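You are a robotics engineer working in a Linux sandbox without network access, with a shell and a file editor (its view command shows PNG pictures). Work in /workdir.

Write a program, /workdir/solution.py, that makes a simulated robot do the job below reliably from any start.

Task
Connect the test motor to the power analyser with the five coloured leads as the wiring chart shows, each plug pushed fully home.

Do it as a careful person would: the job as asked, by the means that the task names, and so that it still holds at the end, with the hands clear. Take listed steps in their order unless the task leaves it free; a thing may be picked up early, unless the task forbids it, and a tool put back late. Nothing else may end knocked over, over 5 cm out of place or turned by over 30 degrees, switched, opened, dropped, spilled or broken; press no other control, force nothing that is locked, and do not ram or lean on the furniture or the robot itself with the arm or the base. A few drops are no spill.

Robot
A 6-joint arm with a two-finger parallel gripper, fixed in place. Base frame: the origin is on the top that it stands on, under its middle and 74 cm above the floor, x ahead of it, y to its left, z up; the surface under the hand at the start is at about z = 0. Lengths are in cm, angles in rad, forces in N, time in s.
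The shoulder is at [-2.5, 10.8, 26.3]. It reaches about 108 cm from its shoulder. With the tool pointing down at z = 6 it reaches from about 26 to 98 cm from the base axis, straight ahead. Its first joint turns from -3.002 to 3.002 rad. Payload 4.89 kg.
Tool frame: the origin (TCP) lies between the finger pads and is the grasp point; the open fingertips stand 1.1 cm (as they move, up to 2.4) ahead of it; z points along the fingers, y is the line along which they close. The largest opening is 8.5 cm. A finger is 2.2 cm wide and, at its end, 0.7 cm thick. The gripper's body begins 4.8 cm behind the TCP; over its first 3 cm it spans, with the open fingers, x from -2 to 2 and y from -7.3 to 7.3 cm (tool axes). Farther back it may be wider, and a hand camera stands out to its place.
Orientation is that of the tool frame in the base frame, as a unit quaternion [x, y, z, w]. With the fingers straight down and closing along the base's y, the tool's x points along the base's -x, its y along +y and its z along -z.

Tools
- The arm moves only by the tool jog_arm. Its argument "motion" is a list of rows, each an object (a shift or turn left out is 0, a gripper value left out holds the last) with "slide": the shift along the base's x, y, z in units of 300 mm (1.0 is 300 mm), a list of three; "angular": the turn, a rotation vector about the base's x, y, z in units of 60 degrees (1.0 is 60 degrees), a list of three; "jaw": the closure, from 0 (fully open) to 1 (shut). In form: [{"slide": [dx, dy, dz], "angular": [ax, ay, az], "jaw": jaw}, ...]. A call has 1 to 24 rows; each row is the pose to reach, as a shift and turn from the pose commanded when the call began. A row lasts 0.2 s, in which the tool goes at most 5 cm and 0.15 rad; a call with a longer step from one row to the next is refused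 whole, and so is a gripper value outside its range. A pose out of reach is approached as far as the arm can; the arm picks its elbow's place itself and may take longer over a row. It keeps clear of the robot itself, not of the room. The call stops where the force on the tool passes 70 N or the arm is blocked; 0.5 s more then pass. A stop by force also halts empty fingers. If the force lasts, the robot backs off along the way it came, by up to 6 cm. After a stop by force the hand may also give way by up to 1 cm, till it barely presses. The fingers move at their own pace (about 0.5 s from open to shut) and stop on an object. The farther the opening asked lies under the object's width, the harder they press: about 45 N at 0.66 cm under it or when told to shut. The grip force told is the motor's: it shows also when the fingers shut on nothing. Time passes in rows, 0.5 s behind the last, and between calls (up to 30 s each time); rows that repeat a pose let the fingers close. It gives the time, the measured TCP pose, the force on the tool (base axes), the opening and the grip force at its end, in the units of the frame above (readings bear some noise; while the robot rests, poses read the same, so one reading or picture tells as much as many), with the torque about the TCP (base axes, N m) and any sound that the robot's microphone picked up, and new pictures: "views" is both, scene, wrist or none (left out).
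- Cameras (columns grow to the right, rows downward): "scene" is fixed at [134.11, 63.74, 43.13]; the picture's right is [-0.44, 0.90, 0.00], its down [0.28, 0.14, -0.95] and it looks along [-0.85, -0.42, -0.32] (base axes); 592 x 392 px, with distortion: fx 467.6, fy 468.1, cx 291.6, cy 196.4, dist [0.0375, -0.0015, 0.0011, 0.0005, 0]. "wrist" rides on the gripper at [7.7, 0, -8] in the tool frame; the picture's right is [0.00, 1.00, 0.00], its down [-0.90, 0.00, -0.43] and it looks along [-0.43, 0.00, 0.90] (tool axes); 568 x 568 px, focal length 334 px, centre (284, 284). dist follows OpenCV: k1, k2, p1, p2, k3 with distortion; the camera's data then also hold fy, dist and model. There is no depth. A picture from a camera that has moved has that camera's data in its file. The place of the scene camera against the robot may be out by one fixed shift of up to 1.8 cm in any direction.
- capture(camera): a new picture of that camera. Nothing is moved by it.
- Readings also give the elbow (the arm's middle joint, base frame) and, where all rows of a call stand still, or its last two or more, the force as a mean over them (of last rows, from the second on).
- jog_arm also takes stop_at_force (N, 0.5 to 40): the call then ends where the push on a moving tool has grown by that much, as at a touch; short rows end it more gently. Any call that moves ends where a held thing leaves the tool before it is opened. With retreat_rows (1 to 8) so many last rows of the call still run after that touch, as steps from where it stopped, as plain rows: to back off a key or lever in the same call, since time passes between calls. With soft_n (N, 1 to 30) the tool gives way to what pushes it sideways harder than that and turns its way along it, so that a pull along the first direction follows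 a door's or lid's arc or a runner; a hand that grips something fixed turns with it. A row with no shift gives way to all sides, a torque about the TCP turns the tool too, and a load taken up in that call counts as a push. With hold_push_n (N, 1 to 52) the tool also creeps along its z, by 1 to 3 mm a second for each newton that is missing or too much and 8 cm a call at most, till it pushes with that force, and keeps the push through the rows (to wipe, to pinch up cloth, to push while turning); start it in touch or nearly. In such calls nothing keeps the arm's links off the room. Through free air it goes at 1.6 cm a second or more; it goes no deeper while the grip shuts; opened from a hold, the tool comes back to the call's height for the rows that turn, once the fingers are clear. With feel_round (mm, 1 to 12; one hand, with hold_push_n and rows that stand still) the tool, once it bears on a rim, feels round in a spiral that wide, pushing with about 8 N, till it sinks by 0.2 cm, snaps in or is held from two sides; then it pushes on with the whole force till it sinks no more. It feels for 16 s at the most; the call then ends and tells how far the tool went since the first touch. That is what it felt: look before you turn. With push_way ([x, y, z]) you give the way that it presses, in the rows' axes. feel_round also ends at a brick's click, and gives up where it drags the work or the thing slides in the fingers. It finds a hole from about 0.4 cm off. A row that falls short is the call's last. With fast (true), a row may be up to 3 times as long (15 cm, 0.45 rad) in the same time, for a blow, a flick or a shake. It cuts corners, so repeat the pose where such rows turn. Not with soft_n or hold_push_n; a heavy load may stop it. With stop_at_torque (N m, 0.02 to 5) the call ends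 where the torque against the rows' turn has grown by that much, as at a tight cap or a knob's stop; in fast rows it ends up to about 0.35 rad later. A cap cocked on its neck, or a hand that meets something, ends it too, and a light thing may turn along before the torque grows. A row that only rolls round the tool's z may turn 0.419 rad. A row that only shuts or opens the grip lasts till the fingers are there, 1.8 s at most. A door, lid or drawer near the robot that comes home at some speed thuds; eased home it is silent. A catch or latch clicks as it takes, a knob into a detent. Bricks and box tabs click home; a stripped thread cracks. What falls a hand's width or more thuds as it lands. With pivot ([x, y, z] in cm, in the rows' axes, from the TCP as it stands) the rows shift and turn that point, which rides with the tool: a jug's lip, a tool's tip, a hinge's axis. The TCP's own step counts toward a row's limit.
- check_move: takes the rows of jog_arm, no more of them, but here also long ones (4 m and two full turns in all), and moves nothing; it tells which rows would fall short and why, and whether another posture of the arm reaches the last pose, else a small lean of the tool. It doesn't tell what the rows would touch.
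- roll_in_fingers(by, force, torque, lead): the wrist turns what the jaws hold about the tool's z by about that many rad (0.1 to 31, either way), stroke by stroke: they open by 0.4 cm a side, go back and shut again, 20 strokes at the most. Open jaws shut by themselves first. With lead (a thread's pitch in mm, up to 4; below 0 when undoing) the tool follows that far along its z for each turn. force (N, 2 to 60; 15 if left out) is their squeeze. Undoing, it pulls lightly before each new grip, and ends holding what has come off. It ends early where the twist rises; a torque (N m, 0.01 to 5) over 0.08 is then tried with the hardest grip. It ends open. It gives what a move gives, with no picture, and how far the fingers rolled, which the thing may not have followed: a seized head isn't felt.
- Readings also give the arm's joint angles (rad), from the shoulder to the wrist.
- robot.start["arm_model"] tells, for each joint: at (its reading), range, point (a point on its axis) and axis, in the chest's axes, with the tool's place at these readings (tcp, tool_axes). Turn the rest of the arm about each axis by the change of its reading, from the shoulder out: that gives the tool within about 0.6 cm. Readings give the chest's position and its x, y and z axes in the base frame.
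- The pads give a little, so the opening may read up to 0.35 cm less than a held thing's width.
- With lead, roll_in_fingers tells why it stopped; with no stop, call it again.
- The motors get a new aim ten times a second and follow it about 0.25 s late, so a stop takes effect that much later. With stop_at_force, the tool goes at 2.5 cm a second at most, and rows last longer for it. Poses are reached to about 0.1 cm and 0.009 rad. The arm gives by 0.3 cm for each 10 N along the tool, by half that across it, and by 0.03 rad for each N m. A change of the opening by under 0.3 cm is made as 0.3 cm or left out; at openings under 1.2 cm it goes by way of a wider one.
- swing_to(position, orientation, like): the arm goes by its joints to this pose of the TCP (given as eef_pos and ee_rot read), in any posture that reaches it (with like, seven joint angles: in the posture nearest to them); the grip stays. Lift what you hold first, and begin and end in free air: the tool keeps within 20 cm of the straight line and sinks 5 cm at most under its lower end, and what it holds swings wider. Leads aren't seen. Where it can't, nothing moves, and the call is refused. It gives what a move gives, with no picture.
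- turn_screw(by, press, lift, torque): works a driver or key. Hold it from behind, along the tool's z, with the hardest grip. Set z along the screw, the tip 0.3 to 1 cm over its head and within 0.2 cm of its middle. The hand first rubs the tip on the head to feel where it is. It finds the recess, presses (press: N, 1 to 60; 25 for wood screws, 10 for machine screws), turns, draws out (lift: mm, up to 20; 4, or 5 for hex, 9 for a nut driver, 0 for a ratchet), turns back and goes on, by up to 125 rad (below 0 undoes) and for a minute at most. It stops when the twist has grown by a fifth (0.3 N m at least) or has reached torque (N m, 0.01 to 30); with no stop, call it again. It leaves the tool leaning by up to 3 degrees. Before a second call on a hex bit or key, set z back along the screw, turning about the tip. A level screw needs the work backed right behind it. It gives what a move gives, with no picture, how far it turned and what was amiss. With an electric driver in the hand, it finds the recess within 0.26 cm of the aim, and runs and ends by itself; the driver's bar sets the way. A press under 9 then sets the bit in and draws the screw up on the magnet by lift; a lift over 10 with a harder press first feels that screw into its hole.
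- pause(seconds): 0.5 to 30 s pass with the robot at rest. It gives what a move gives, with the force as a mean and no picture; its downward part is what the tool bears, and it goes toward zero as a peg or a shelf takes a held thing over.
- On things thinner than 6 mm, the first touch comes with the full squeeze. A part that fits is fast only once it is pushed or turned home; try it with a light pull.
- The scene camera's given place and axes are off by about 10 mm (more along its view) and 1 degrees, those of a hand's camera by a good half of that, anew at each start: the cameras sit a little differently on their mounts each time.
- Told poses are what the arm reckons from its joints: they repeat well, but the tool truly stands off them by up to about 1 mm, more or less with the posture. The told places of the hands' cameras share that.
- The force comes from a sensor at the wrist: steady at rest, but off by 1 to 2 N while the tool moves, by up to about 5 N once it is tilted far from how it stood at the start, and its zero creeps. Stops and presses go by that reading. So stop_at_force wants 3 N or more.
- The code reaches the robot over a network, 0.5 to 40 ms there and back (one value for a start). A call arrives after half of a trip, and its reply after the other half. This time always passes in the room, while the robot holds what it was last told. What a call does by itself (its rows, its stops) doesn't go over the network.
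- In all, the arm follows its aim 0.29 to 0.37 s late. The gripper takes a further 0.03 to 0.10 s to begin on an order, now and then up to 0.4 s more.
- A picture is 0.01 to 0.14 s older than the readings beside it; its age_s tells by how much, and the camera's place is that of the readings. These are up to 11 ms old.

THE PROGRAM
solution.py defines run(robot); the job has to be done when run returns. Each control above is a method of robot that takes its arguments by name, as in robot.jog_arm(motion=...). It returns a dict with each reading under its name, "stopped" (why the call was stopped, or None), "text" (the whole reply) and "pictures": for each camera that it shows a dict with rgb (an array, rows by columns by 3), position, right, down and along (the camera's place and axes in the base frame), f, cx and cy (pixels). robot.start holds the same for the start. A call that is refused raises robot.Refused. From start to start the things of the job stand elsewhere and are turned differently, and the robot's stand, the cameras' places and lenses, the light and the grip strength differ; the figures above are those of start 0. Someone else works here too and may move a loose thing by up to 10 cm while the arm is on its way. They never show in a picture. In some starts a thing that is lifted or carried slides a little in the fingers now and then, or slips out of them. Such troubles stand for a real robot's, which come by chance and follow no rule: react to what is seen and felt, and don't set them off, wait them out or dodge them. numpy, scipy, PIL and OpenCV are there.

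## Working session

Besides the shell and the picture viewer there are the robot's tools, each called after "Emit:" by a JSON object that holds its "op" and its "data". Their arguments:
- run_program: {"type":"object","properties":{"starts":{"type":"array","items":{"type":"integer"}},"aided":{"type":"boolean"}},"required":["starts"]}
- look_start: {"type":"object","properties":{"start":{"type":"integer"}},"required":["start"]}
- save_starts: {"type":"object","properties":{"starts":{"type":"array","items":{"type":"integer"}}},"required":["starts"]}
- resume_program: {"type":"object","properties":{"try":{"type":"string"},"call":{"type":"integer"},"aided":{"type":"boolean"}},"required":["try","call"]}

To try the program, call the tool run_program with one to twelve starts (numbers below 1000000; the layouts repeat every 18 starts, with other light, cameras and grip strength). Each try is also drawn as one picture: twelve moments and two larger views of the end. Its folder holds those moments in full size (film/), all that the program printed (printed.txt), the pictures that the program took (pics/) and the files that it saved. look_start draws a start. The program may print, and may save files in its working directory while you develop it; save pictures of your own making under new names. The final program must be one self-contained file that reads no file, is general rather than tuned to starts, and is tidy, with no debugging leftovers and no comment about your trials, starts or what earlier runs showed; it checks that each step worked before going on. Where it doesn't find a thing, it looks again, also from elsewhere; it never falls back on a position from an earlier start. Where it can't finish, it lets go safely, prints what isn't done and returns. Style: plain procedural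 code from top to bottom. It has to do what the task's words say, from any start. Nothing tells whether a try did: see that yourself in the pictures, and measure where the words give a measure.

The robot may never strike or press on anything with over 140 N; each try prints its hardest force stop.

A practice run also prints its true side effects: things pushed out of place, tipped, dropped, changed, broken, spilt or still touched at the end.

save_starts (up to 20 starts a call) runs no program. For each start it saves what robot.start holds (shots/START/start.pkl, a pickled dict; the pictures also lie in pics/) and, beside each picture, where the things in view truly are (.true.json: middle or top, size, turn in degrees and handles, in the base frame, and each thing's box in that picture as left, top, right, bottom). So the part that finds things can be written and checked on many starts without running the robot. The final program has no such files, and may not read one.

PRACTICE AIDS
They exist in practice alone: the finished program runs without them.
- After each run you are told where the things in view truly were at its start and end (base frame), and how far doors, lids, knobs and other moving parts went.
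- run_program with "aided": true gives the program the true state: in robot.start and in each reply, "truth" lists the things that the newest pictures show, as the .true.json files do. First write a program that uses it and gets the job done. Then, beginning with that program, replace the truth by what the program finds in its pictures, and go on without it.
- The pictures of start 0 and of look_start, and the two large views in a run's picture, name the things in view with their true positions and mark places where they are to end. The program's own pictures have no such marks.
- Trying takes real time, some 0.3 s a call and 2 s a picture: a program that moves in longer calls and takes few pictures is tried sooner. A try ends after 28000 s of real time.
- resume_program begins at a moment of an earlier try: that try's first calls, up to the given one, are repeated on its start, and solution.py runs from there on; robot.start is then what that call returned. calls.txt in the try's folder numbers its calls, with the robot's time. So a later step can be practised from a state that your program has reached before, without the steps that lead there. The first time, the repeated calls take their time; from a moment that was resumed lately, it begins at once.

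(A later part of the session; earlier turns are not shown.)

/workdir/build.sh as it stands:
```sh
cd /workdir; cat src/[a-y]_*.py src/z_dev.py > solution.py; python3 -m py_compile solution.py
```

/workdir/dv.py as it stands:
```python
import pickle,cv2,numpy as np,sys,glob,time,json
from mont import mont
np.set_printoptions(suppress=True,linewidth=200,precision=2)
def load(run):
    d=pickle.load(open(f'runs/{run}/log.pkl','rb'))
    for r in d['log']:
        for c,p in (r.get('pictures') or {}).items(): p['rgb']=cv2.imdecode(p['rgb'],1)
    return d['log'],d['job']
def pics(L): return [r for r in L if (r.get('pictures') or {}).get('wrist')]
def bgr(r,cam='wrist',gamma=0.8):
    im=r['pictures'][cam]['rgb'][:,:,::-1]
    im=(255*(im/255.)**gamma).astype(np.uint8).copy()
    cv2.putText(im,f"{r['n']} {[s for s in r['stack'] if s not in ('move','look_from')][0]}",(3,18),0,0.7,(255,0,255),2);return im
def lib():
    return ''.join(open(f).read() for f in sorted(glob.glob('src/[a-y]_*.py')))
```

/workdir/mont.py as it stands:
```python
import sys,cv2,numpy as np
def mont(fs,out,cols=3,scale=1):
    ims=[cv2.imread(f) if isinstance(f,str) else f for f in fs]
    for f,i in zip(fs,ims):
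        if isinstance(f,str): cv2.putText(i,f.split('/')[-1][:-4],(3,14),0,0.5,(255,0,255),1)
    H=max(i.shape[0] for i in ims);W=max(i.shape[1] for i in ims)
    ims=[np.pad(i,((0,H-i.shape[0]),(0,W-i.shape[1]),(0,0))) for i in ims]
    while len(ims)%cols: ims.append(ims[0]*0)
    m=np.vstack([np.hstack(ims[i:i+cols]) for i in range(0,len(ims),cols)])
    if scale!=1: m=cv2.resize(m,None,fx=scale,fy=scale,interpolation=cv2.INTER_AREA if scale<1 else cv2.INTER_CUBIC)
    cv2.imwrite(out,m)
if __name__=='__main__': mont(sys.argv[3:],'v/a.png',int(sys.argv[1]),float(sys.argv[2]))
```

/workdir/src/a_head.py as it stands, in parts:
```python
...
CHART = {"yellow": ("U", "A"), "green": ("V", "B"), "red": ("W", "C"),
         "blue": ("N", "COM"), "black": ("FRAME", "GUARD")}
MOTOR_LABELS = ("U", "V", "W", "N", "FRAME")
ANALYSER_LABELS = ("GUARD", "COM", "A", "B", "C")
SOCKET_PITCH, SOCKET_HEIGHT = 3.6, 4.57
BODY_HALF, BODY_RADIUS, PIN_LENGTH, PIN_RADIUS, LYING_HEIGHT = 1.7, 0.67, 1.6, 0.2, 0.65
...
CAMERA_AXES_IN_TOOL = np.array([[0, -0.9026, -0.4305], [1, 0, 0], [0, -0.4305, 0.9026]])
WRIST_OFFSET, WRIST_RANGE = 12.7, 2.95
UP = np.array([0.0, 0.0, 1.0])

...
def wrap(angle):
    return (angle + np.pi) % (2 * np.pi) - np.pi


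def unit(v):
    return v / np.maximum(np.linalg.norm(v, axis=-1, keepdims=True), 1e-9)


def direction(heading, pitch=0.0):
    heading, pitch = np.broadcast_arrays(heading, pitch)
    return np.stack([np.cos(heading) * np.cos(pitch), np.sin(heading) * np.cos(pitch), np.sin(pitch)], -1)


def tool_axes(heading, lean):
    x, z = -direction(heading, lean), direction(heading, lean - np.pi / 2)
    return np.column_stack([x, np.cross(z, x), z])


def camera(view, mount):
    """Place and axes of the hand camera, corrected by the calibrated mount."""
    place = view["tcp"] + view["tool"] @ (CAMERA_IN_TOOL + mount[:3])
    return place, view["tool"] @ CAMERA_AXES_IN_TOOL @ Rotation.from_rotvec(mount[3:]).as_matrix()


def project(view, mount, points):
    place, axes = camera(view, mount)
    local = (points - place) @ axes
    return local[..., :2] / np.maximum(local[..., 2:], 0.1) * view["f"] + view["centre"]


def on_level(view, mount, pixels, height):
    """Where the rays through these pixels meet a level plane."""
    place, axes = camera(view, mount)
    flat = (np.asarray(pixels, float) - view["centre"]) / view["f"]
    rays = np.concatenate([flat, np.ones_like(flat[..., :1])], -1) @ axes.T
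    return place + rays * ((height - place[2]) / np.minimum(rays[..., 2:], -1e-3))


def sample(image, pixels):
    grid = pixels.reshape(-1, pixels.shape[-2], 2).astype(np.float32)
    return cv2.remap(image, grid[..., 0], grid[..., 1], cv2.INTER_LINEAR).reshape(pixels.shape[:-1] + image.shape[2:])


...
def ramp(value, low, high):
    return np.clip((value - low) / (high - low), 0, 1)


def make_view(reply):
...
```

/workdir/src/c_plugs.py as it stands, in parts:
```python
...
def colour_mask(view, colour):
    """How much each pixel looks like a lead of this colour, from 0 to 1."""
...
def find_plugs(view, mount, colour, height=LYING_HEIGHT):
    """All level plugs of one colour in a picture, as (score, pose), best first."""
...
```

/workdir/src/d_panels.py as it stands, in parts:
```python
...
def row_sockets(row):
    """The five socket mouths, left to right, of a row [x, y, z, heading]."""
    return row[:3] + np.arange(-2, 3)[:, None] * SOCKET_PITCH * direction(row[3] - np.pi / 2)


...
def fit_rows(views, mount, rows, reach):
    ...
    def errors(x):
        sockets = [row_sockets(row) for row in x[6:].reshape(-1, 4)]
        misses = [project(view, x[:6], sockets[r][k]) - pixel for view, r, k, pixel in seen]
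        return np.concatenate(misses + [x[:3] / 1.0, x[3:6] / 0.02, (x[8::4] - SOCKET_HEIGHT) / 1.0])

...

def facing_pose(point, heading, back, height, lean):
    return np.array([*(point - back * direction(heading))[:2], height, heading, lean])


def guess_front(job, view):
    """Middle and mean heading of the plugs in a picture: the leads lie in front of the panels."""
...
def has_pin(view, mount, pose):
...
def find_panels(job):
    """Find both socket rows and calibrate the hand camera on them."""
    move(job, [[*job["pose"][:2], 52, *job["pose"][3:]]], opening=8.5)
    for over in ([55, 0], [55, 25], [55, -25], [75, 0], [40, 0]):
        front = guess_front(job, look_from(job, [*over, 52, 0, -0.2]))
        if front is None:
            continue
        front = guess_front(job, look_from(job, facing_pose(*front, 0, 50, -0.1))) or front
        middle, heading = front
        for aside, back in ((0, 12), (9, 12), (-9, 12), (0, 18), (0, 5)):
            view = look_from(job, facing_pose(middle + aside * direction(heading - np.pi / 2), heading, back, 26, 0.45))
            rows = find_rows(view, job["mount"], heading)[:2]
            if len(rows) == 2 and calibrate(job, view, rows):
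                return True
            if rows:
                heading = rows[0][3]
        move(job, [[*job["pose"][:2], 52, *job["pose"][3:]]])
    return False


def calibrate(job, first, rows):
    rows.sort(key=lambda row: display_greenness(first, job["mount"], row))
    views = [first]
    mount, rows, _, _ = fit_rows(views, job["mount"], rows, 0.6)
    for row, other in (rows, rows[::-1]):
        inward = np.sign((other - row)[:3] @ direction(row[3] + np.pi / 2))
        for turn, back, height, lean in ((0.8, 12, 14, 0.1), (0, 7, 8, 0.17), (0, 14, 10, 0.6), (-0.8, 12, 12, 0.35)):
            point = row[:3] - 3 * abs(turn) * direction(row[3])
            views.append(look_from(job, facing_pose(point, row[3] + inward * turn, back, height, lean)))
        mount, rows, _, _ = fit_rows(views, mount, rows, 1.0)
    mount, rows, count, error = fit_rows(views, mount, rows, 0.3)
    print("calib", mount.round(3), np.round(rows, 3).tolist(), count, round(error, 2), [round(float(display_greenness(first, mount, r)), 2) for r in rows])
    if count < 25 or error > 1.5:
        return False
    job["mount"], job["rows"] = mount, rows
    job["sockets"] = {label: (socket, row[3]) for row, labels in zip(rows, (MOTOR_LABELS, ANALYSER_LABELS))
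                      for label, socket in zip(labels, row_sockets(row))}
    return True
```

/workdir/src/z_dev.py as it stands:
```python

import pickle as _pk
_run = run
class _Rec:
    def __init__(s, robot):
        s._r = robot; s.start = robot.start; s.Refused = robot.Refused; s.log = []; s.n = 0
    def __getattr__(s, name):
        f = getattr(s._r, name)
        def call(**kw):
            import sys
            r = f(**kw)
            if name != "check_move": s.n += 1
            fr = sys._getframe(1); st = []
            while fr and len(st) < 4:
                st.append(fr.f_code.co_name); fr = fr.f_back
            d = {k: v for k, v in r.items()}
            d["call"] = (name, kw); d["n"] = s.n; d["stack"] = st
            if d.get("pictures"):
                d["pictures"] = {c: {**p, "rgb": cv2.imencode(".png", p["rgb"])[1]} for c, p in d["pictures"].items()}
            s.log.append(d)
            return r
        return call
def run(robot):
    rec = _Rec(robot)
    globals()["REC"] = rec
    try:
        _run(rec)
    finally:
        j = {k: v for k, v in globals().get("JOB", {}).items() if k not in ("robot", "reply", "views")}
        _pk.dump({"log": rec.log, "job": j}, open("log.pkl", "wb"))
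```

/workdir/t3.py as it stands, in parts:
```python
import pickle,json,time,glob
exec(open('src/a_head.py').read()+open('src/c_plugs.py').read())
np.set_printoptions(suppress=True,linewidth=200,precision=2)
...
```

View /workdir/v/a.png

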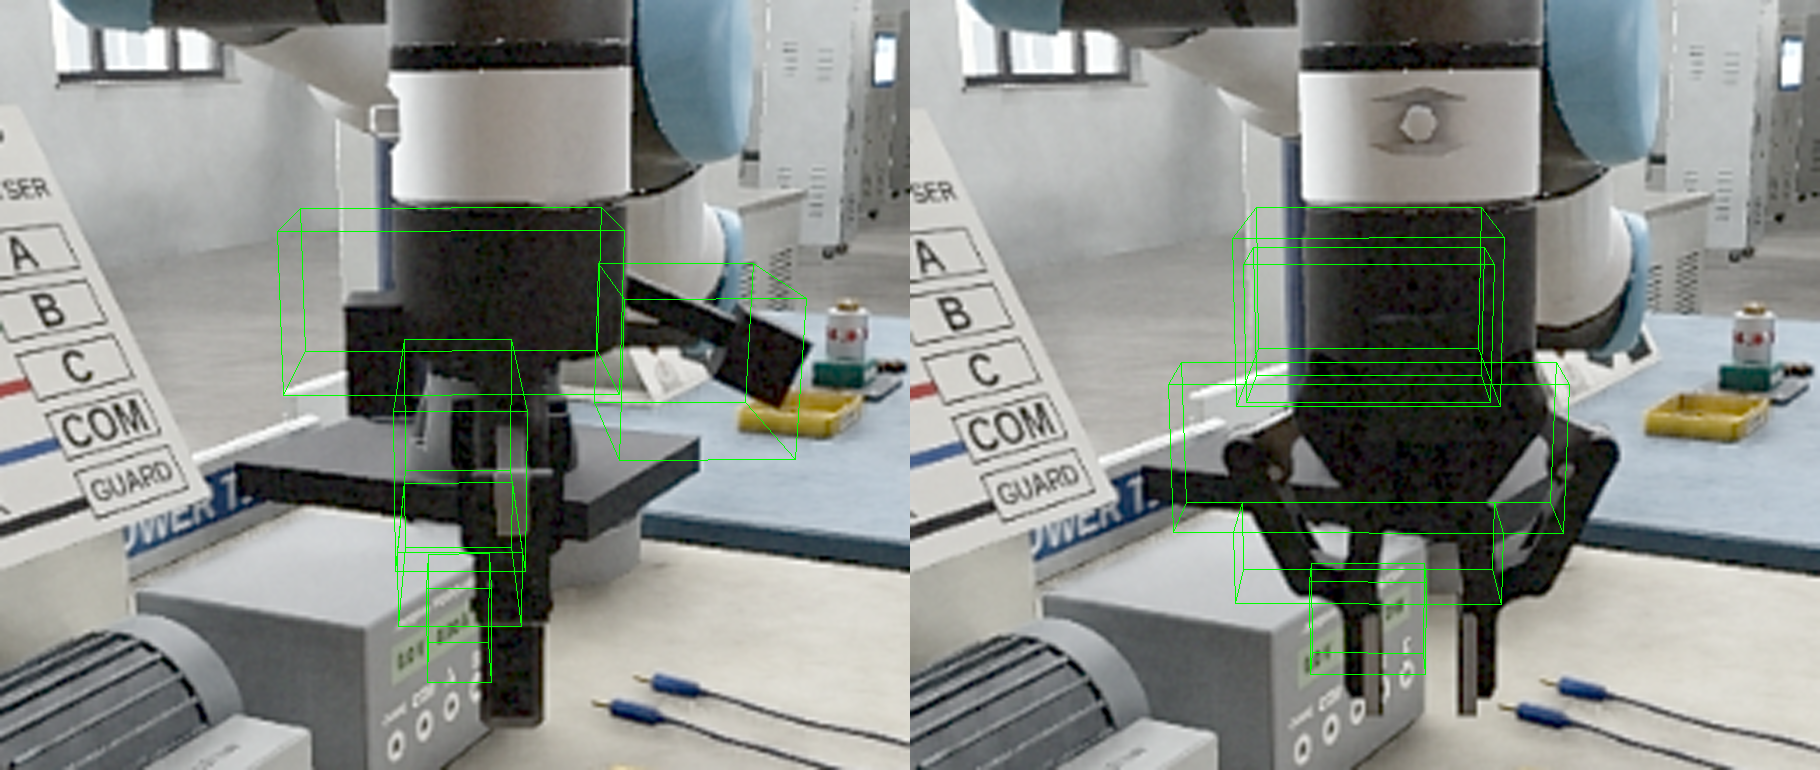

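```bash
cd /workdir && cp -r src src_old && python3 - <<'E'
s=open('src/a_head.py').read()
s=s.replace('''WRIST_OFFSET, WRIST_RANGE = 12.7, 2.95
''','''LEAN, OPENING, FINGER_END = 0.3, 2.4, 2.4
HAND_LENGTH, WRIST_LINK, WRIST_OFFSET, WRIST_RANGE = 24.2, 10.0, 12.7, 2.92
NEAREST_WRIST, FARTHEST_WRIST = 29.5, 79.5
HANG_HEIGHT, HANG_LEAN, TRAVEL_HEIGHT = 53.0, 0.8, 19.0

# The hand's outline as boxes in the tool frame: x from, x to, half width, z from, z to.
HAND_BOXES = ((-1.1, 1.1, 2.6, -1.5, 2.4), (-1.7, 1.7, 4.8, -4.5, -1.5), (-2.2, 2.2, 7.0, -10, -4.5),
              (-6, -4, 2.5, -13, -8.3), (-4.3, 4.3, 4.3, -22, -10), (5, 10.8, 4.0, -13, -8.3))
HAND_POINTS = np.array([[x, y, z] for x0, x1, half, z0, z1 in HAND_BOXES for x in np.linspace(x0, x1, 4)
                        for y in np.linspace(-half, half, 7) for z in np.linspace(z0, z1, 4)])
''')
open('src/a_head.py','w').write(s)
s=open('src/d_panels.py').read()
s=s.replace("(x[8::4] - SOCKET_HEIGHT) / 1.0","(x[8::4] - SOCKET_HEIGHT) / 0.03")
s=s[:s.index('    print("calib"')]+'''    note(job, "calib", mount.round(3), np.round(rows, 3).tolist(), count, round(error, 2))  # DEV
    if count < 25 or error > 1.5:
        return False
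    job["mount"], job["rows"] = mount, rows
    job["sockets"] = {label: (socket, row[3]) for row, labels in zip(rows, (MOTOR_LABELS, ANALYSER_LABELS))
                      for label, socket in zip(labels, row_sockets(row))}
    job["origin"] = (rows[0][:3] + rows[1][:3]) / 2 * [1, 1, 0]
    job["heading"], job["out"] = rows[0][3], -direction(rows[0][3])
    along = direction(rows[0][3] + np.pi / 2)
    job["along"] = along * np.sign(along @ (job["origin"] - job["shoulder"]))
    return True
'''
open('src/d_panels.py','w').write(s)
E
cat > src/b_move.py <<'E'


# ---------------------------------------------------------------- moving

def wrist_centre(job, pose):
    """The middle of the wrist as seen from the shoulder, and the angle of the arm's first joint."""
    centre = pose[:3] - HAND_LENGTH * direction(pose[3], pose[4] - np.pi / 2) - job["shoulder"]
    return centre, np.arctan2(centre[1], centre[0]) - np.arcsin(min(WRIST_OFFSET / np.hypot(*centre[:2]), 1))


def wrist_heading(job, pose):
    """The pose's heading, give or take whole turns, as the wrist can take it."""
    turn = wrist_centre(job, pose)[1]
    return turn + np.clip(wrap(pose[3] - turn), -WRIST_RANGE, WRIST_RANGE)


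def reach_error(job, pose):
    """How far a hand pose lies beyond the arm's reach (above 0) or too near its base (below 0)."""
    centre, turn = wrist_centre(job, pose)
    side = direction(turn + np.pi / 2)
    link = unit(np.cross(direction(pose[3], pose[4] - np.pi / 2), side))
    stretch = np.linalg.norm(centre - WRIST_OFFSET * side - WRIST_LINK * link)
    return max(stretch - FARTHEST_WRIST, 0) + min(np.hypot(*centre[:2]) - NEAREST_WRIST, 0)


def into_reach(job, pose):
    pose = np.array(pose, float)
    for _ in range(6):
        pose[:2] -= 1.1 * reach_error(job, pose) * unit(pose[:2] - job["shoulder"][:2])
    return pose


def facing_pose(point, heading, back, height, lean):
    return np.array([*(point - back * direction(heading))[:2], height, heading, lean])


def raised(pose, height):
    return np.array([*pose[:2], height, *pose[3:]])


def take_reading(job, reply):
    axes = Rotation.from_quat(reply["ee_rot"]).as_matrix()
    near = reply["joint angles"][0] - reply["joint angles"][-1]
    heading = near + wrap(np.arctan2(-axes[0, 1], axes[1, 1]) - near)
    job["reply"], job["axes"] = reply, axes
    job["pose"] = np.array([*reply["eef_pos"], heading, np.arcsin(axes[:, 2] @ direction(heading))])


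def plan_path(job, poses, step, gentle):
    """One hand pose for each row of motion; a gentle path speeds up and slows down smoothly."""
    path, last = [], job["pose"]
    for pose in poses:
        pose = np.array(pose, float)
        pose[3] = wrist_heading(job, pose)
        change = pose - last
        rows = int(np.ceil(max(np.linalg.norm(change[:3]) / step, np.hypot(*change[3:]) / 0.125, 1)))
        shares = np.arange(1, rows + 1) / rows
        if gentle:
            shares = (1 - np.cos(np.linspace(0, np.pi, max(int(1.6 * rows) + 2, 17))[1:])) / 2
        path += [last + change * share for share in shares]
        last = pose
    return path


def move(job, poses, opening=None, settle=0, step=4.2, gentle=False, **options):
    """Go through the hand poses in straight lines; tells whether the hand got there."""
    path = plan_path(job, poses, step, gentle)
    path += path[-1:] * settle
    views = options.pop("views", "none")
    while path:
        rows = [np.concatenate([(p[:3] - job["pose"][:3]) / 30,
                                Rotation.from_matrix(tool_axes(*p[3:]) @ job["axes"].T).as_rotvec() * 3 / np.pi])
                for p in path[:24]]
        parts = int(np.ceil(max(np.linalg.norm(rows[0][:3]) / 0.165, np.linalg.norm(rows[0][3:]) / 0.142, 1)))
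        rows = rows[:25 - parts]
        goal, path = path[len(rows) - 1], path[len(rows):]
        motion = [{"slide": row[:3].tolist(), "angular": row[3:].tolist()}
                  for row in [rows[0] * i / parts for i in range(1, parts)] + rows]
        if opening is not None:
            motion[0]["jaw"] = float(1 - opening / 8.5)
        take_reading(job, job["robot"].jog_arm(motion=motion, views="none" if path else views, **options))
        if job["reply"]["stopped"] or np.linalg.norm(goal[:3] - job["pose"][:3]) > 2.5:
            return False
    return True


def look_from(job, *poses, opening=None):
    move(job, poses, opening=opening, settle=2, views="wrist")
    pictures = job["reply"].get("pictures") or job["robot"].capture(camera="wrist")["pictures"]
    return make_view({**job["reply"], "pictures": pictures})


def look_down(job, point, heading, height):
    """A picture from over a point on the bench, going there above the devices."""
    pose = into_reach(job, facing_pose(point, heading, -6.6, height, -0.13))
    rise = [into_reach(job, raised(job["pose"], TRAVEL_HEIGHT))] if job["pose"][2] < TRAVEL_HEIGHT - 1 else []
    return look_from(job, *rise, pose, opening=OPENING)
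E
python3 - <<'E'
s=open('/workdir/src/d_panels.py').read()
s=s.replace('''def facing_pose(point, heading, back, height, lean):
    return np.array([*(point - back * direction(heading))[:2], height, heading, lean])


''','')
s=s.replace("move(job, [[*job[\"pose\"][:2], 52, *job[\"pose\"][3:]]]","move(job, [into_reach(job, raised(job[\"pose\"], 52))]")
s=s.replace("look_from(job, [*over, 52, 0, -0.2])","look_from(job, into_reach(job, [*over, 52, 0, -0.2]))")
s=s.replace("look_from(job, facing_pose(*front, 0, 50, -0.1))","look_from(job, into_reach(job, facing_pose(*front, 0, 50, -0.1)))")
open('/workdir/src/d_panels.py','w').write(s)
E
cat > src/e_bench.py <<'E'


# ---------------------------------------------------------------- room on the bench

def bench_point(job, along, out, height=0.0):
    """A point given by its place along the panels, away from the robot, and out in front of them."""
    along, out, height = (np.asarray(v, float)[..., None] for v in (along, out, height))
    return job["origin"] + along * job["along"] + out * job["out"] + height * UP


def bench_place(job, points):
    return (points - job["origin"]) @ np.column_stack([job["along"], job["out"], UP])


def clearance(job, points):
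    """Distance of each point from the devices, the seated plugs and the robot's stand."""
    motor, analyser = (bench_place(job, row[:3])[0] for row in job["rows"])
    stand = bench_place(job, job["shoulder"])
    boxes = [(analyser, -9, 10.2, 9, 13.2), (motor, -3, 9.7, 3, 9.2), (motor, -13, 12, 9.5, 14.2),
             (stand[0], stand[1], 12, 12, 11), (stand[0], stand[1], 8, 8, 35)]
    boxes += [(bench_place(job, job["sockets"][label][0])[0], 2.4, 0.7, 2.4, 5.3) for label in job["seated"]]
    boxes = np.array(boxes)
    beyond = np.abs(bench_place(job, points)[..., None, :] - boxes[:, [0, 1, 0]] * [1, 1, 0]) - boxes[:, 2:]
    return np.linalg.norm(np.maximum(beyond, 0), axis=-1).min(-1)


def hand_fits(job, pose):
    points = pose[:3] + HAND_POINTS @ tool_axes(*pose[3:]).T
    return (reach_error(job, pose) == 0 and reach_error(job, raised(pose, TRAVEL_HEIGHT)) < 3
            and clearance(job, points).min() > 0.7)


def in_sight(job, view, points):
    """Whether nothing fixed stands at these points or between them and the camera."""
    place = camera(view, job["mount"])[0]
    rays = points[..., None, :] + (place - points)[..., None, :] * np.linspace(0, 0.4, 9)[:, None]
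    return clearance(job, rays).min(-1) > 0.3


def cover(job, view, points, colours=CHART):
    """How much of a lead in one of these colours the picture shows at each point."""
    mask = np.max([colour_mask(view, colour) for colour in colours], 0) * view["clear"]
    return sample(mask, project(view, job["mount"], points))


def strip(places, headings, lengthwise, sideways, height):
    """A grid of points laid out along each heading at each place: [places, lengthwise, sideways, 3]."""
    ahead, aside = (direction(headings + turn)[:, None, None] for turn in (0, np.pi / 2))
    level = places * [1, 1, 0] + height * UP
    return level[:, None, None] + lengthwise[:, None, None] * ahead + sideways[:, None] * aside


def clutter(job, view, plug, shift):
    """How much cable lies where the fingers would close on a plug, and how much lies across it."""
    place, heading = plug[None, :3] + shift * direction(plug[3]), plug[None, 3]
    lengthwise, beside = np.linspace(-1.3, 1.3, 14), np.linspace(1.0, 2.1, 6)
    sight = unit(camera(view, job["mount"])[0] - plug[:3])
    beside = beside + 0.5 * abs(sight @ direction(plug[3] + np.pi / 2))
    sides = cover(job, view, strip(place, heading, lengthwise, np.concatenate([-beside, beside]), 0.4))
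    return np.sort(sides.ravel())[-8:].mean()


def crossed(job, view, colour, plug, shift):
    """Whether another lead lies over the part of a plug that the fingers would take."""
    spots = strip(plug[None, :3] + shift * direction(plug[3]), plug[None, 3],
                  np.linspace(-1.2, 1.2, 25), np.linspace(-0.3, 0.3, 5), 1.3)
    other = cover(job, view, spots, [c for c in CHART if c != colour]) - cover(job, view, spots, [colour])
    return other.mean(-1).max() > 0.4


def free_room(job, views, colours, spots):
    """Distance of each spot from the nearest lead in these colours."""
    along, out = np.meshgrid(np.arange(-50, 50, 0.2), np.arange(-4, 32, 0.2))
    points = bench_point(job, along, out, 0.3)
    taken = np.max([cover(job, view, points, colours) for view in views], 0)
    taken = cv2.GaussianBlur(taken, (0, 0), 1.0) > 0.3
    room = cv2.distanceTransform((~taken).astype(np.uint8), cv2.DIST_L2, 3) * 0.2
    return sample(room, (bench_place(job, spots)[..., :2] - [-50, -4]) / 0.2)


def room_for_plug(job, views, colours, spots, heading):
    """The least room beside plugs lying at these spots, and along the first stretch of their cable."""
    line = spots[:, None] + np.linspace(-4, 3, 8)[:, None] * direction(heading)
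    return free_room(job, views, colours, line).min(1)


def survey(job):
    """Pictures from high above that together show all the bench in front of the panels."""
    stops = [bench_point(job, along, 14) for along in (-18, 16)]
    stops.sort(key=lambda stop: np.linalg.norm(stop[:2] - job["pose"][:2]))
    return [look_down(job, stop, job["heading"], 40) for stop in stops]


def loose_plugs(job, views, colour):
    """The plugs of a lead that lie on the bench, as (view, pose), the clearest first."""
    found = []
    for view in views:
        for score, pose in find_plugs(view, job["mount"], colour):
            along, out, _ = bench_place(job, pose[:3])
            if score > 0.6 and abs(along) < 55 and -20 < out < 40 and in_sight(job, view, pose[:3]):
                slant = unit(camera(view, job["mount"])[0] - pose[:3])[2]
                found.append((score + 0.3 * slant + 0.2 * has_pin(view, job["mount"], pose), view, pose))
    kept = []
    for _, view, pose in sorted(found, key=lambda f: -f[0]):
        if all(np.linalg.norm(pose[:3] - other[:3]) > 1.2 for _, other in kept):
            kept.append((view, pose))
    return kept[:len(open_ends(job, colour))]


def open_ends(job, colour):
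    """The sockets that a lead has still to go into, the one nearer the robot first."""
    labels = [label for label in CHART[colour] if label not in job["seated"]]
    return sorted(labels, key=lambda label: job["sockets"][label][0] @ job["along"])
E
cat > src/f_grip.py <<'E'


# ---------------------------------------------------------------- taking a plug

def tips_height(lean):
    """Height of the TCP at which the fingertips touch the bench."""
    return FINGER_END * np.cos(lean) + 1.1 * abs(np.sin(lean))


def plan_grip(job, view, colour, plug):
    """The best hand pose for taking a plug and its cost, or None if it can't be taken as it lies."""
    plans = []
    for shift in (-0.3, -0.7, 0.1):
        if crossed(job, view, colour, plug, shift):
            continue
        mess = clutter(job, view, plug, shift)
        for lean in (LEAN, 0.45, 0.6):
            height = tips_height(lean) + (0.42 if mess > 0.3 else 0.08)
            pose = facing_pose(plug[:3], plug[3], (height - LYING_HEIGHT) * np.tan(lean) - shift, height, lean)
            if hand_fits(job, pose):
                plans.append((2 * ramp(mess, 0.2, 0.6) + 0.5 * abs(shift + 0.3) + 2 * (lean - LEAN), pose))
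                break
    return min(plans, key=lambda plan: plan[0], default=None)


def come_down(job, pose):
    """Lower the open fingers to a pose near the bench; tells whether nothing was in their way."""
    if not move(job, [into_reach(job, raised(pose, TRAVEL_HEIGHT)), raised(pose, 12), raised(pose, 7)], opening=OPENING):
        return False
    move(job, [raised(pose, pose[2] + 0.9)], stop_at_force=6)
    if not job["reply"]["stopped"]:
        move(job, [pose], step=0.3, settle=1, stop_at_force=4)
    note(job, "down", (job["pose"] - pose).round(2))  # DEV
    return job["pose"][2] < pose[2] + 0.25


def let_go(job):
    move(job, [job["pose"]], opening=OPENING, settle=1)
    move(job, [raised(job["pose"], job["pose"][2] + 5)])


def holding(job):
    return 1.1 < job["reply"]["width"] < 1.48


def take_plug(job, colour, plug):
    """Look closely at a plug and grip it.  Returns how it sits in the hand, or why it wasn't taken."""
    view = look_down(job, plug[:3], plug[3], TRAVEL_HEIGHT)
    near = [pose for _, pose in loose_plugs(job, [view], colour) if np.linalg.norm(pose[:3] - plug[:3]) < 2]
    note(job, "close", colour, plug.round(2), np.round(near, 2))  # DEV
    if not near:
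        return "gone"
    plug = near[0]
    plan = plan_grip(job, view, colour, plug)
    note(job, "plan", plan, clutter(job, view, plug, -0.3))  # DEV
    if plan is None:
        return "blocked"
    if come_down(job, plan[1]):
        move(job, [raised(job["pose"], job["pose"][2] + 0.05 * bool(job["reply"]["stopped"]))], opening=0, settle=2)
        note(job, "shut")  # DEV
        if holding(job) and not job["reply"]["stopped"]:
            middle = (plug[:3] - job["pose"][:3]) @ job["axes"] * [1, 0, 1]
            return {"middle": middle, "lean": job["pose"][4], "doubt": 1 + 2 * (plan[0] > 1)}
    let_go(job)
    return "blocked"
E
cat > src/g_insert.py <<'E'


# ---------------------------------------------------------------- plugging in

def held_axis(lean):
    """Direction in the tool frame of a held pin that is level when the fingers lean this much."""
    return np.array([-np.cos(lean), 0, np.sin(lean)])


def pin_tip(grip):
    return grip["middle"] + (BODY_HALF + PIN_LENGTH) * held_axis(grip["lean"])


def pin_marks(job, view, grip):
    """Pixels at which a held pin comes out from behind the plug's body, and at which it ends."""
    axis, top = held_axis(grip["lean"]), held_axis(grip["lean"] - np.pi / 2)
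    marks = np.array([grip["middle"] + BODY_HALF * axis + LYING_HEIGHT * top, pin_tip(grip) + PIN_RADIUS * top])
    return project(view, job["mount"], view["tcp"] + marks @ view["tool"].T)


def see_pin(job, view, colour, grip):
    """Find the held brass pin: (row where it begins, row where it ends, column), or None."""
    column, row = pin_marks(job, view, grip)[1]
    rows, columns = row + np.arange(-55, 45, 0.5), column + np.arange(-16, 16.1, 0.5)
    r, g, b = cv2.split(sample(view["rgb"], np.stack(np.meshgrid(columns, rows), -1)))
    brass = np.clip((np.minimum(r, 1.25 * g) - b) / (r + 12), 0, 0.6)
    offsets = np.abs(np.arange(-20, 21) / 2)
    shape = (offsets <= 3) / np.sum(offsets <= 3) - (offsets >= 6.5) / np.sum(offsets >= 6.5)
    lines = cv2.filter2D(brass, -1, shape[None])[:, 20:-20]
    level = cv2.blur(lines, (1, 13)).max()
    if level < 0.1:
        return None
    sums = np.cumsum(lines - level / 2, 0)
    gains = sums - np.minimum.accumulate(sums, 0)
    end, best = np.unravel_index(gains.argmax(), gains.shape)
    begin = sums[:end + 1, best].argmin()
    return rows[begin] + 0.25 + 1.5 * (colour == "yellow"), rows[end] + 0.25, columns[best + 20]


def fit_grip(job, view, grip, seen, touch=None):
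    """Correct how the plug sits in the hand by the seen pin and, after a miss, by where it met the panel."""
    def changed(x):
        return {**grip, "middle": grip["middle"] + x[:3], "lean": grip["lean"] + x[3]}

    def errors(x):
        begin, end = pin_marks(job, view, changed(x))
        misses = [(end[1] - seen[1]) / 0.7, (end[1] - begin[1] - seen[1] + seen[0]) / 1.0, (end[0] - seen[2]) / 0.7]
        if touch is not None:
            misses.append((pin_tip(changed(x)) @ touch[0] - touch[1]) / 0.06)
        surprise = (x / (np.array([0.12, 0.1, 0.08, 0.03]) * grip["doubt"])) ** 2
        return np.concatenate([misses, np.sign(x) * np.sqrt(4 * np.sqrt(1 + surprise / 2) - 4)])

    return changed(least_squares(errors, np.full(4, 1e-3)).x)


def pin_pose(job, label, grip, depth):
    """The hand pose that holds the pin level and this deep in a socket."""
    socket, heading = job["sockets"][label]
    place = socket + depth * direction(heading) - tool_axes(heading, grip["lean"]) @ pin_tip(grip)
    return np.array([*place, heading, grip["lean"]])


def pin_depth(job, label, grip):
    socket, heading = job["sockets"][label]
    return (job["pose"][:3] + job["axes"] @ pin_tip(grip) - socket) @ direction(heading)


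def push_home(job, label, grip):
    """Push the plug on in small steps until it snaps in, then take the load off."""
    forward = direction(job["sockets"][label][1])
    rest, snapped, pushed = job["reply"]["ft_force"], False, 0
    shifts = [2.0 - pin_depth(job, label, grip)] + [0.3] * 7
    for shift in shifts:
        rows = int(np.ceil(abs(shift) / 0.35))
        motion = [{"slide": (forward * shift * min(i + 1, rows) / rows / 30).tolist()} for i in range(rows + 1)]
        take_reading(job, job["robot"].jog_arm(motion=motion))
        pushed = -np.array(job["reply"]["ft_force"]) @ forward
        snapped = snapped or "snap" in job["reply"]["text"]
        note(job, "push", round(pin_depth(job, label, grip), 2), snapped)  # DEV
        if job["reply"]["stopped"] or pushed > 48 or (snapped and pushed > 20):
            break
    take_reading(job, job["robot"].jog_arm(motion=[{"slide": (-forward * max(pushed, 0) / 70 / 30).tolist()}]))
    note(job, "ease", round(pin_depth(job, label, grip), 2))  # DEV
    return snapped


def insert(job, colour, label, grip):
    """Line the held plug up with a socket and push it home."""
    view = look_from(job, pin_pose(job, label, grip, -1.5))
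    seen = see_pin(job, view, colour, grip) if holding(job) else None
    note(job, "pin", colour, label, seen, pin_marks(job, view, grip).round(1).tolist(), grip)  # DEV
    if seen is None:
        return False
    aim = fit_grip(job, view, grip, seen)
    for rise in (0, 0, 0.25, -0.25):
        note(job, "aim", (aim["middle"] - grip["middle"]).round(2), round(aim["lean"] - grip["lean"], 3), rise)  # DEV
        if not 0.08 < aim["lean"] < 0.75:
            return False
        offset = [0, 0, rise, 0, 0]
        move(job, [pin_pose(job, label, aim, -0.7) + offset], step=1.0, settle=1)
        move(job, [pin_pose(job, label, aim, 0.9) + offset], step=0.25, stop_at_force=11)
        note(job, "in", round(pin_depth(job, label, aim), 2))  # DEV
        if pin_depth(job, label, aim) > 0.65 and push_home(job, label, aim):
            return True
        socket, heading = job["sockets"][label]
        touch = direction(heading) @ job["axes"], (socket - job["pose"][:3]) @ direction(heading) + 0.05
        back = job["pose"] - [*(direction(heading) * (max(pin_depth(job, label, aim), 0) + 1.5)), 0, 0]
        view = look_from(job, back)
        seen = see_pin(job, view, colour, grip) if holding(job) else None
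        note(job, "pin", colour, label, seen, pin_marks(job, view, grip).round(1).tolist(), grip)  # DEV
        if seen is None:
            return False
        aim = fit_grip(job, view, {**grip, "doubt": 3}, seen, touch)
    return False
E
cat > src/h_carry.py <<'E'


# ---------------------------------------------------------------- carrying and laying leads

def hang_pose(job, spot, height):
    """The hand pose from which a lifted lead's free plug hangs over a spot."""
    heading = np.arctan2(job["along"][1], job["along"][0])
    return facing_pose(spot, heading, -2.5, height, HANG_LEAN)


def landing_spot(job, views, colour, label):
    """A free spot for a lead's second plug, a cable's length beyond the first socket."""
    start = bench_place(job, job["sockets"][label][0])[0]
    beyond, out = (grid.ravel() for grid in np.meshgrid(np.arange(14, 33), np.arange(12, 22)))
    spots = bench_point(job, start + beyond, out)
    heading = np.arctan2(job["along"][1], job["along"][0])
    room = room_for_plug(job, views, [c for c in CHART if c != colour], spots - 3 * job["along"], heading)
    scores = np.minimum(room, 6) - 0.12 * np.abs(beyond + out - 43) - 0.6 * np.maximum(np.hypot(beyond, out) - 35, 0)
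    scores -= 0.05 * np.abs(out - 19) + np.array([reach_error(job, hang_pose(job, spot, HANG_HEIGHT)) for spot in spots])
    note(job, "spot", spots[scores.argmax()].round(1), room[scores.argmax()].round(1))  # DEV
    return spots[scores.argmax()]


def over_socket(job, label, grip):
    return raised(pin_pose(job, label, grip, -3.5), 10.5)


def lift_and_lay(job, spot, label, grip):
    """Lift a whole lead clear of the others, set its free plug down at the spot and bring the held one to its socket."""
    along, out, _ = bench_place(job, job["pose"][:3])
    start = into_reach(job, raised(job["pose"], 9))
    top = into_reach(job, hang_pose(job, bench_point(job, along, np.clip(out + 3, 14, 21)), HANG_HEIGHT))
    clear = into_reach(job, [*bench_point(job, along, max(out, 10), TRAVEL_HEIGHT), *job["pose"][3:]])
    if not (move(job, [start, clear, top], stop_at_force=9) and holding(job)):
        return False
    note(job, "top"); peek(job)  # DEV
    if not (move(job, [hang_pose(job, spot, HANG_HEIGHT)], gentle=True) and holding(job)):
        return False
    note(job, "over"); peek(job)  # DEV
    end = over_socket(job, label, grip)
    run_in = bench_place(job, spot)[1] - bench_place(job, end[:3])[1]
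    run_along = (spot - end[:3]) @ job["along"]
    corner = end + [*(0.8 * run_in * job["out"][:2] + 0.15 * run_along * job["along"][:2]), 0, 0, 0]
    corner[2] = end[2] + (44 - end[2]) * run_in / (run_in + run_along)
    return move(job, [hang_pose(job, spot, 46), into_reach(job, corner), end], step=2.2) and holding(job)


def carry_across(job, label, grip):
    """Bring the second plug of a lead to its socket, low and without pulling at the first."""
    end = over_socket(job, label, grip)
    along, out, _ = bench_place(job, job["pose"][:3])
    path = [raised(job["pose"], 8), [*bench_point(job, along, max(out, 12), 11), *job["pose"][3:]],
            end + [*(3 * job["out"]), 0, 0], end]
    return move(job, path, stop_at_force=9) and holding(job)


def set_down(job, views, colour):
    """Lay what the fingers hold on the nearest free spot in front of the panels."""
    if job["reply"]["width"] > 0.15:
        here = bench_place(job, job["pose"][:3])
        along, out = (grid.ravel() for grid in np.meshgrid(here[0] + np.arange(-12, 13), np.arange(12, 22)))
        spots = bench_point(job, along, out)
        room = room_for_plug(job, views, [c for c in CHART if c != colour], spots, job["heading"])
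        scores = np.minimum(room, 4) - 0.1 * np.hypot(along - here[0], out - here[1])
        for label in set(CHART[colour]) & job["seated"]:
            scores -= np.maximum(np.linalg.norm(spots - job["sockets"][label][0], axis=1) - 32, 0)
        pose = into_reach(job, facing_pose(spots[scores.argmax()], job["heading"], 0, tips_height(LEAN) + 0.5, LEAN))
        move(job, [raised(pose, max(job["pose"][2] / 2, 9)), pose], stop_at_force=12)
        note(job, "set down", pose.round(1))  # DEV
    let_go(job)


def pinch_places(job, view, colour):
    """Places where a lead's cable lies clear of all others, as rows of [x, y, z, heading]."""
    mask = cv2.GaussianBlur(colour_mask(view, colour) * view["clear"], (0, 0), 1.2)
    rows, cols = np.nonzero(mask > 0.3)
    points = on_level(view, job["mount"], np.column_stack([cols, rows]), 0.25)
    along, out, _ = bench_place(job, points).T
    points = points[(np.abs(along) < 55) & (out > -20) & (out < 27)]
    points = points[np.unique(np.round(points / 0.25), axis=0, return_index=True)[1]][:4000]
    if len(points) == 0:
        return np.zeros((0, 4))
    points = points[in_sight(job, view, points)]
    turns, lengthwise, beside = np.radians(np.arange(0, 180, 10)), np.linspace(-1.4, 1.4, 9), np.linspace(0.7, 2.1, 6)
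    places = []
    for turn in turns if len(points) else []:
        headings = np.full(len(points), turn)
        line = cover(job, view, strip(points, headings, lengthwise, np.zeros(1), 0.25)[:, :, 0], [colour]).mean(1)
        grid = strip(points, headings, lengthwise, np.concatenate([-beside, beside]), 0.25)
        mess = np.sort(cover(job, view, grid.reshape(len(points), -1, 3)), 1)[:, -4:].mean(1)
        places += [(score, *point, turn) for score, point in zip(line - mess, points) if score > 0.4]
    kept = []
    for _, *place in sorted(places, reverse=True):
        if all(np.hypot(place[0] - other[0], place[1] - other[1]) > 1.5 for other in kept):
            kept.append(place)
    return np.reshape(kept, (-1, 4))


def pinch_pose(job, place):
    """A hand pose that takes the cable at this place, or None."""
    for lean in (0.0, 0.3):
        for heading in sorted((place[3], place[3] + np.pi), key=lambda h: -np.cos(h - job["heading"])):
            pose = facing_pose(place[:3], heading, FINGER_END * np.sin(lean) - 0.8 * (lean > 0), tips_height(lean) - 0.05, lean)
            if hand_fits(job, pose) and abs(wrap(wrist_heading(job, pose) - heading)) < 0.1:
                return pose
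    return None


def drag_out(job, views, colour, plugs):
    """Take a lead by its cable and draw a plug that can't be gripped out to a free spot."""
    anchors = np.array([plug[:3] - 4 * direction(plug[3]) for plug in plugs] or [bench_point(job, 0, 15)])
    places = np.concatenate([pinch_places(job, view, colour) for view in views])
    costs = np.linalg.norm(places[:, None, :3] - anchors, axis=2).min(1)
    costs += 2 * np.maximum(9 - bench_place(job, places[:, :3])[:, 1], 0) + 8 * tried_near(job, places[:, :3])
    place = next((place for place in places[np.argsort(costs)] if pinch_pose(job, place) is not None), None)
    note(job, "drag", colour, len(places), place)  # DEV
    if place is None:
        return
    job["tried"].append(place[:3])
    close = pinch_places(job, look_down(job, place[:3], pinch_pose(job, place)[3], TRAVEL_HEIGHT), colour)
    close = close[np.argsort(np.linalg.norm(close[:, :3] - place[:3], axis=1))][:5]
    pose = next((pose for pose in (pinch_pose(job, place) for place in close) if pose is not None), None)
    if pose is None:
        return
    if come_down(job, pose):
        move(job, [raised(job["pose"], job["pose"][2] + 0.04)], opening=0, settle=2)
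        note(job, "pinched")  # DEV
    if 0.08 < job["reply"]["width"] < 0.55:
        plug = min(plugs, key=lambda p: np.linalg.norm(p[:2] - pose[:2])) if plugs else np.array([*pose[:2], 0, pose[3], 0])
        along, out = (grid.ravel() for grid in np.meshgrid(np.arange(-30, 26), np.arange(13, 22)))
        spots = bench_point(job, along, out)
        shifts = (spots - plug[:3]) * [1, 1, 0]
        scores = np.minimum(room_for_plug(job, views, [c for c in CHART if c != colour], spots, plug[3]), 3.5)
        scores -= 0.1 * np.abs(np.linalg.norm(shifts, axis=1) - 6) + 0.1 * np.maximum(shifts @ direction(plug[3]), 0)
        scores -= np.maximum(36 - np.linalg.norm(spots[:, :2] - job["shoulder"][:2], axis=1), 0)
        scores -= 0.5 * np.maximum(bench_place(job, pose[:3] + shifts)[:, 1] - 27, 0)
        for label in set(CHART[colour]) & job["seated"]:
            scores -= np.maximum(np.linalg.norm(spots - job["sockets"][label][0], axis=1) - 32, 0)
        goal = into_reach(job, pose + [*shifts[scores.argmax()], 0, 0])
        back = into_reach(job, pose - [*(3 * direction(plug[3])[:2]), -1, 0, 0])
        note(job, "drag to", spots[scores.argmax()].round(1), goal.round(1))  # DEV
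        move(job, [back, raised((back + goal) / 2, 8), raised(goal, 6), raised(goal, pose[2] + 0.6)], stop_at_force=9)
    let_go(job)


def tried_near(job, points):
    """How often the fingers have already had no luck at each of these points."""
    return sum((np.linalg.norm(points[..., :2] - spot[:2], axis=-1) < 2.0) * 1 for spot in job["tried"])
E
cat > src/m_main.py <<'E'


# ---------------------------------------------------------------- the job

def choose_lead(job, views):
    """The lead to work on next, its loose plugs, and the one to take (None if none can be taken)."""
    choices = []
    for rank, colour in enumerate(("red", "yellow", "green", "black", "blue")):
        if not open_ends(job, colour):
            continue
        found = loose_plugs(job, views, colour)
        plugs = [plug for _, plug in found]
        urge = 0.3 * rank - 6 * (len(open_ends(job, colour)) == 1) + 1.5 * job["setbacks"][colour]
        choices.append((urge + 4, colour, plugs, None))
        for view, plug in found:
            plan = plan_grip(job, view, colour, plug)
            note(job, "option", colour, plug.round(1), plan and round(plan[0], 2))  # DEV
            if plan is not None:
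                choices.append((urge + plan[0] + 4.5 * tried_near(job, plug[:3]), colour, plugs, plug))
    return min(choices, key=lambda choice: choice[0])[1:]


def connect_end(job, views, colour, plug):
    """Take a loose plug to the next open socket of its lead; tells whether it went home."""
    ends = open_ends(job, colour)
    grip = take_plug(job, colour, plug)
    if grip == "blocked":
        job["tried"].append(plug[:3])
    if grip in ("blocked", "gone"):
        return False
    if len(ends) == 2:
        arrived = lift_and_lay(job, landing_spot(job, views, colour, ends[0]), ends[0], grip)
    else:
        arrived = carry_across(job, ends[0], grip)
    note(job, "arrived", arrived); peek(job)  # DEV
    if arrived and insert(job, colour, ends[0], grip):
        job["seated"].add(ends[0])
        job["tried"].clear()
        let_go(job)
        return True
    set_down(job, views, colour)
    return False


def connect_leads(job):
    for _ in range(24):
        if len(job["seated"]) == 10:
            break
        views = survey(job)
        colour, plugs, plug = choose_lead(job, views)
        note(job, "ROUND", colour, plug, sorted(job["seated"]))  # DEV
        if plug is None:
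            drag_out(job, views, colour, plugs)
        if plug is None or not connect_end(job, views, colour, plug):
            job["setbacks"][colour] += 1
        else:
            job["setbacks"][colour] = 0


def run(robot):
    shoulder = np.add(robot.start["chest position"], robot.start["arm_model"]["point"][0])
    job = {"robot": robot, "shoulder": shoulder, "mount": np.zeros(6), "seated": set(), "tried": [],
           "setbacks": dict.fromkeys(CHART, 0)}
    globals()["JOB"] = job  # DEV
    take_reading(job, robot.start)
    if not find_panels(job):
        print("Not done: the sockets of the motor and the analyser were not found.")
        return
    connect_leads(job)
    for row in job["rows"]:
        look_down(job, row[:3] + 5 * job["out"], row[3], TRAVEL_HEIGHT)
    survey(job)
    print("seated", len(job["seated"]), job["reply"]["time_s"])
E
cat >> src/z_dev.py <<'E'
def note(job, *words):
    r = job["reply"]
    with open("notes.txt", "a") as f, np.printoptions(suppress=True, precision=2, linewidth=250):
        heard = r["text"].split("heard")[1:]
        print(f"[{REC.n} t{r['time_s']:.0f}]", *words, "|", np.round(r["eef_pos"], 1), np.round(r["ft_force"], 0), r["width"], (r["stopped"] or "")[:50], *[h[:30].strip() for h in heard], file=f)
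def peek(job):
    job["robot"].capture(camera="scene")
E
sh build.sh; cat >> dv.py <<'E'
def note(job,*w): print(*w)
def peek(job): pass
E
python3 - <<'E'
from dv import *
exec(lib())
L,J=load('006_start0')
rows=J['rows']
job=dict(J,shoulder=np.array([6,0,26.3]),seated=set(),tried=[],setbacks=dict.fromkeys(CHART,0))
job["origin"] = (rows[0][:3] + rows[1][:3]) / 2 * [1, 1, 0]
job["heading"], job["out"] = rows[0][3], -direction(rows[0][3]);job['along']=np.array([1.,0,0])
P=pics(L);print([(r['n'],r['eef_pos']) for r in P if r['eef_pos'][2]>30])
v=make_view([r for r in P if abs(r['eef_pos'][2]-44)<1][0])
t=time.time();print(choose_lead(job,[v]),time.time()-t)
t=time.time();landing_spot(job,[v],'red','C');print(time.time()-t)
t=time.time();print(pinch_places(job,v,'blue'),time.time()-t)
for s in (0,9,10,15):
    L,J=load(f'006_start{s}');job['mount']=J['mount']
    for r in pics(L):
        if 1.1<r.get('width',0)<1.8 and 6<r['eef_pos'][2]<7:
            v=make_view(r)
            grip={'middle':np.array([0.6,0,-1.93])@tool_axes(0,0.17),'lean':0.17,'doubt':1}
            seen=see_pin(job,v,'red',grip);a=fit_grip(job,v,grip,seen)
            print(s,r['n'],np.round(seen,1),pin_marks(job,v,grip).round(1).tolist(),a['middle']-grip['middle'],round(a['lean']-.17,3))
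E
```

```text
[(2, [55.04, -0.07, 52.03]), (3, [47.63, 28.24, 50.0]), (15, [64.55, 27.07, 44.08]), (23, [56.56, 36.42, 51.99]), (25, [67.46, 34.06, 49.95]), (35, [64.56, 27.01, 43.91]), (48, [64.53, 27.04, 43.97]), (56, [68.99, 39.69, 50.56]), (58, [69.4, 39.32, 50.45]), (68, [64.56, 27.02, 43.95]), (83, [59.51, 26.98, 35.96])]
option red [62.3 30.6  0.6  5.1  0. ] 0.0
option red [56.7 28.5  0.6  5.1  0. ] 0.0
option yellow [43.9 28.9  0.6  4.7  0. ] 0.0
option yellow [49.9 29.   0.6  4.7  0. ] 0.0
option green [86.4 29.5  0.6  5.1  0. ] 0.0
option green [81.1 28.1  0.6  5.   0. ] 0.0
option black [74.4 28.6  0.6  4.2  0. ] 0.0
option black [69.1 31.9  0.6  4.3  0. ] 0.0
option blue [33.3 24.5  0.6  4.6  0. ] 0.0
option blue [27.4 25.2  0.6  4.6  0. ] 0.0
('red', [array([62.25, 30.58,  0.65,  5.07,  0.  ]), array([56.67, 28.48,  0.65,  5.08,  0.  ])], array([62.25, 30.58,  0.65,  5.07,  0.  ])) 0.7828822135925293
spot [63.4 36.   0. ] 6.3
0.018746614456176758
[[33.88 29.26  0.25  1.4 ]
 [29.2  39.77  0.25  1.4 ]
 [29.01 37.28  0.25  1.57]
 [35.16 36.36  0.25  1.4 ]
 [27.72 29.03  0.25  1.4 ]
 [28.22 31.62  0.25  1.4 ]
 [34.71 34.49  0.25  1.4 ]
 [28.77 35.29  0.25  1.4 ]
 [29.4  41.53  0.25  1.4 ]
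 [28.38 33.25  0.25  1.4 ]
 [35.63 38.33  0.25  1.4 ]
 [34.2  31.24  0.25  1.4 ]
 [35.72 39.84  0.25  1.57]
 [29.98 42.99  0.25  1.05]
 [34.43 32.73  0.25  1.4 ]
 [35.56 41.59  0.25  1.75]
 [34.21 43.95  0.25  2.44]] 0.07526540756225586
0 29 [399.9 413.9 271.2] [[269.1, 402.6], [270.2, 416.1]] [0.08 0.04 0.03] 0.003
0 42 [399.9 413.9 271.7] [[269.1, 402.6], [270.2, 416.1]] [0.08 0.06 0.03] 0.003
0 62 [400.4 416.4 271.2] [[269.1, 402.6], [270.2, 416.1]] [0.08 0.04 0.02] -0.032
9 27 [389.8 403.3 281.4] [[281.7, 392.9], [281.9, 406.0]] [ 0.1  -0.02  0.04] 0.006
9 40 [396.8 417.3 280.4] [[281.7, 392.9], [281.9, 406.0]] [-0.03 -0.06 -0.03] -0.18
10 27 [402.2 417.7 291.4] [[293.7, 403.7], [292.4, 418.5]] [ 0.04 -0.04  0.02] -0.006
15 27 [388.8 404.3 281.3] [[281.6, 391.6], [281.8, 406.6]] [ 0.08 -0.02  0.03] 0.002
15 40 [401.8 426.3 281.8] [[281.6, 391.6], [281.8, 406.6]] [-0.17  0.   -0.08] -0.236
15 59 [388.3 406.3 281.8] [[281.6, 391.6], [281.8, 406.6]] [0.12 0.   0.03] -0.039
15 72 [388.3 407.3 281.8] [[281.6, 391.6], [281.8, 406.6]] [0.13 0.   0.03] -0.059
```

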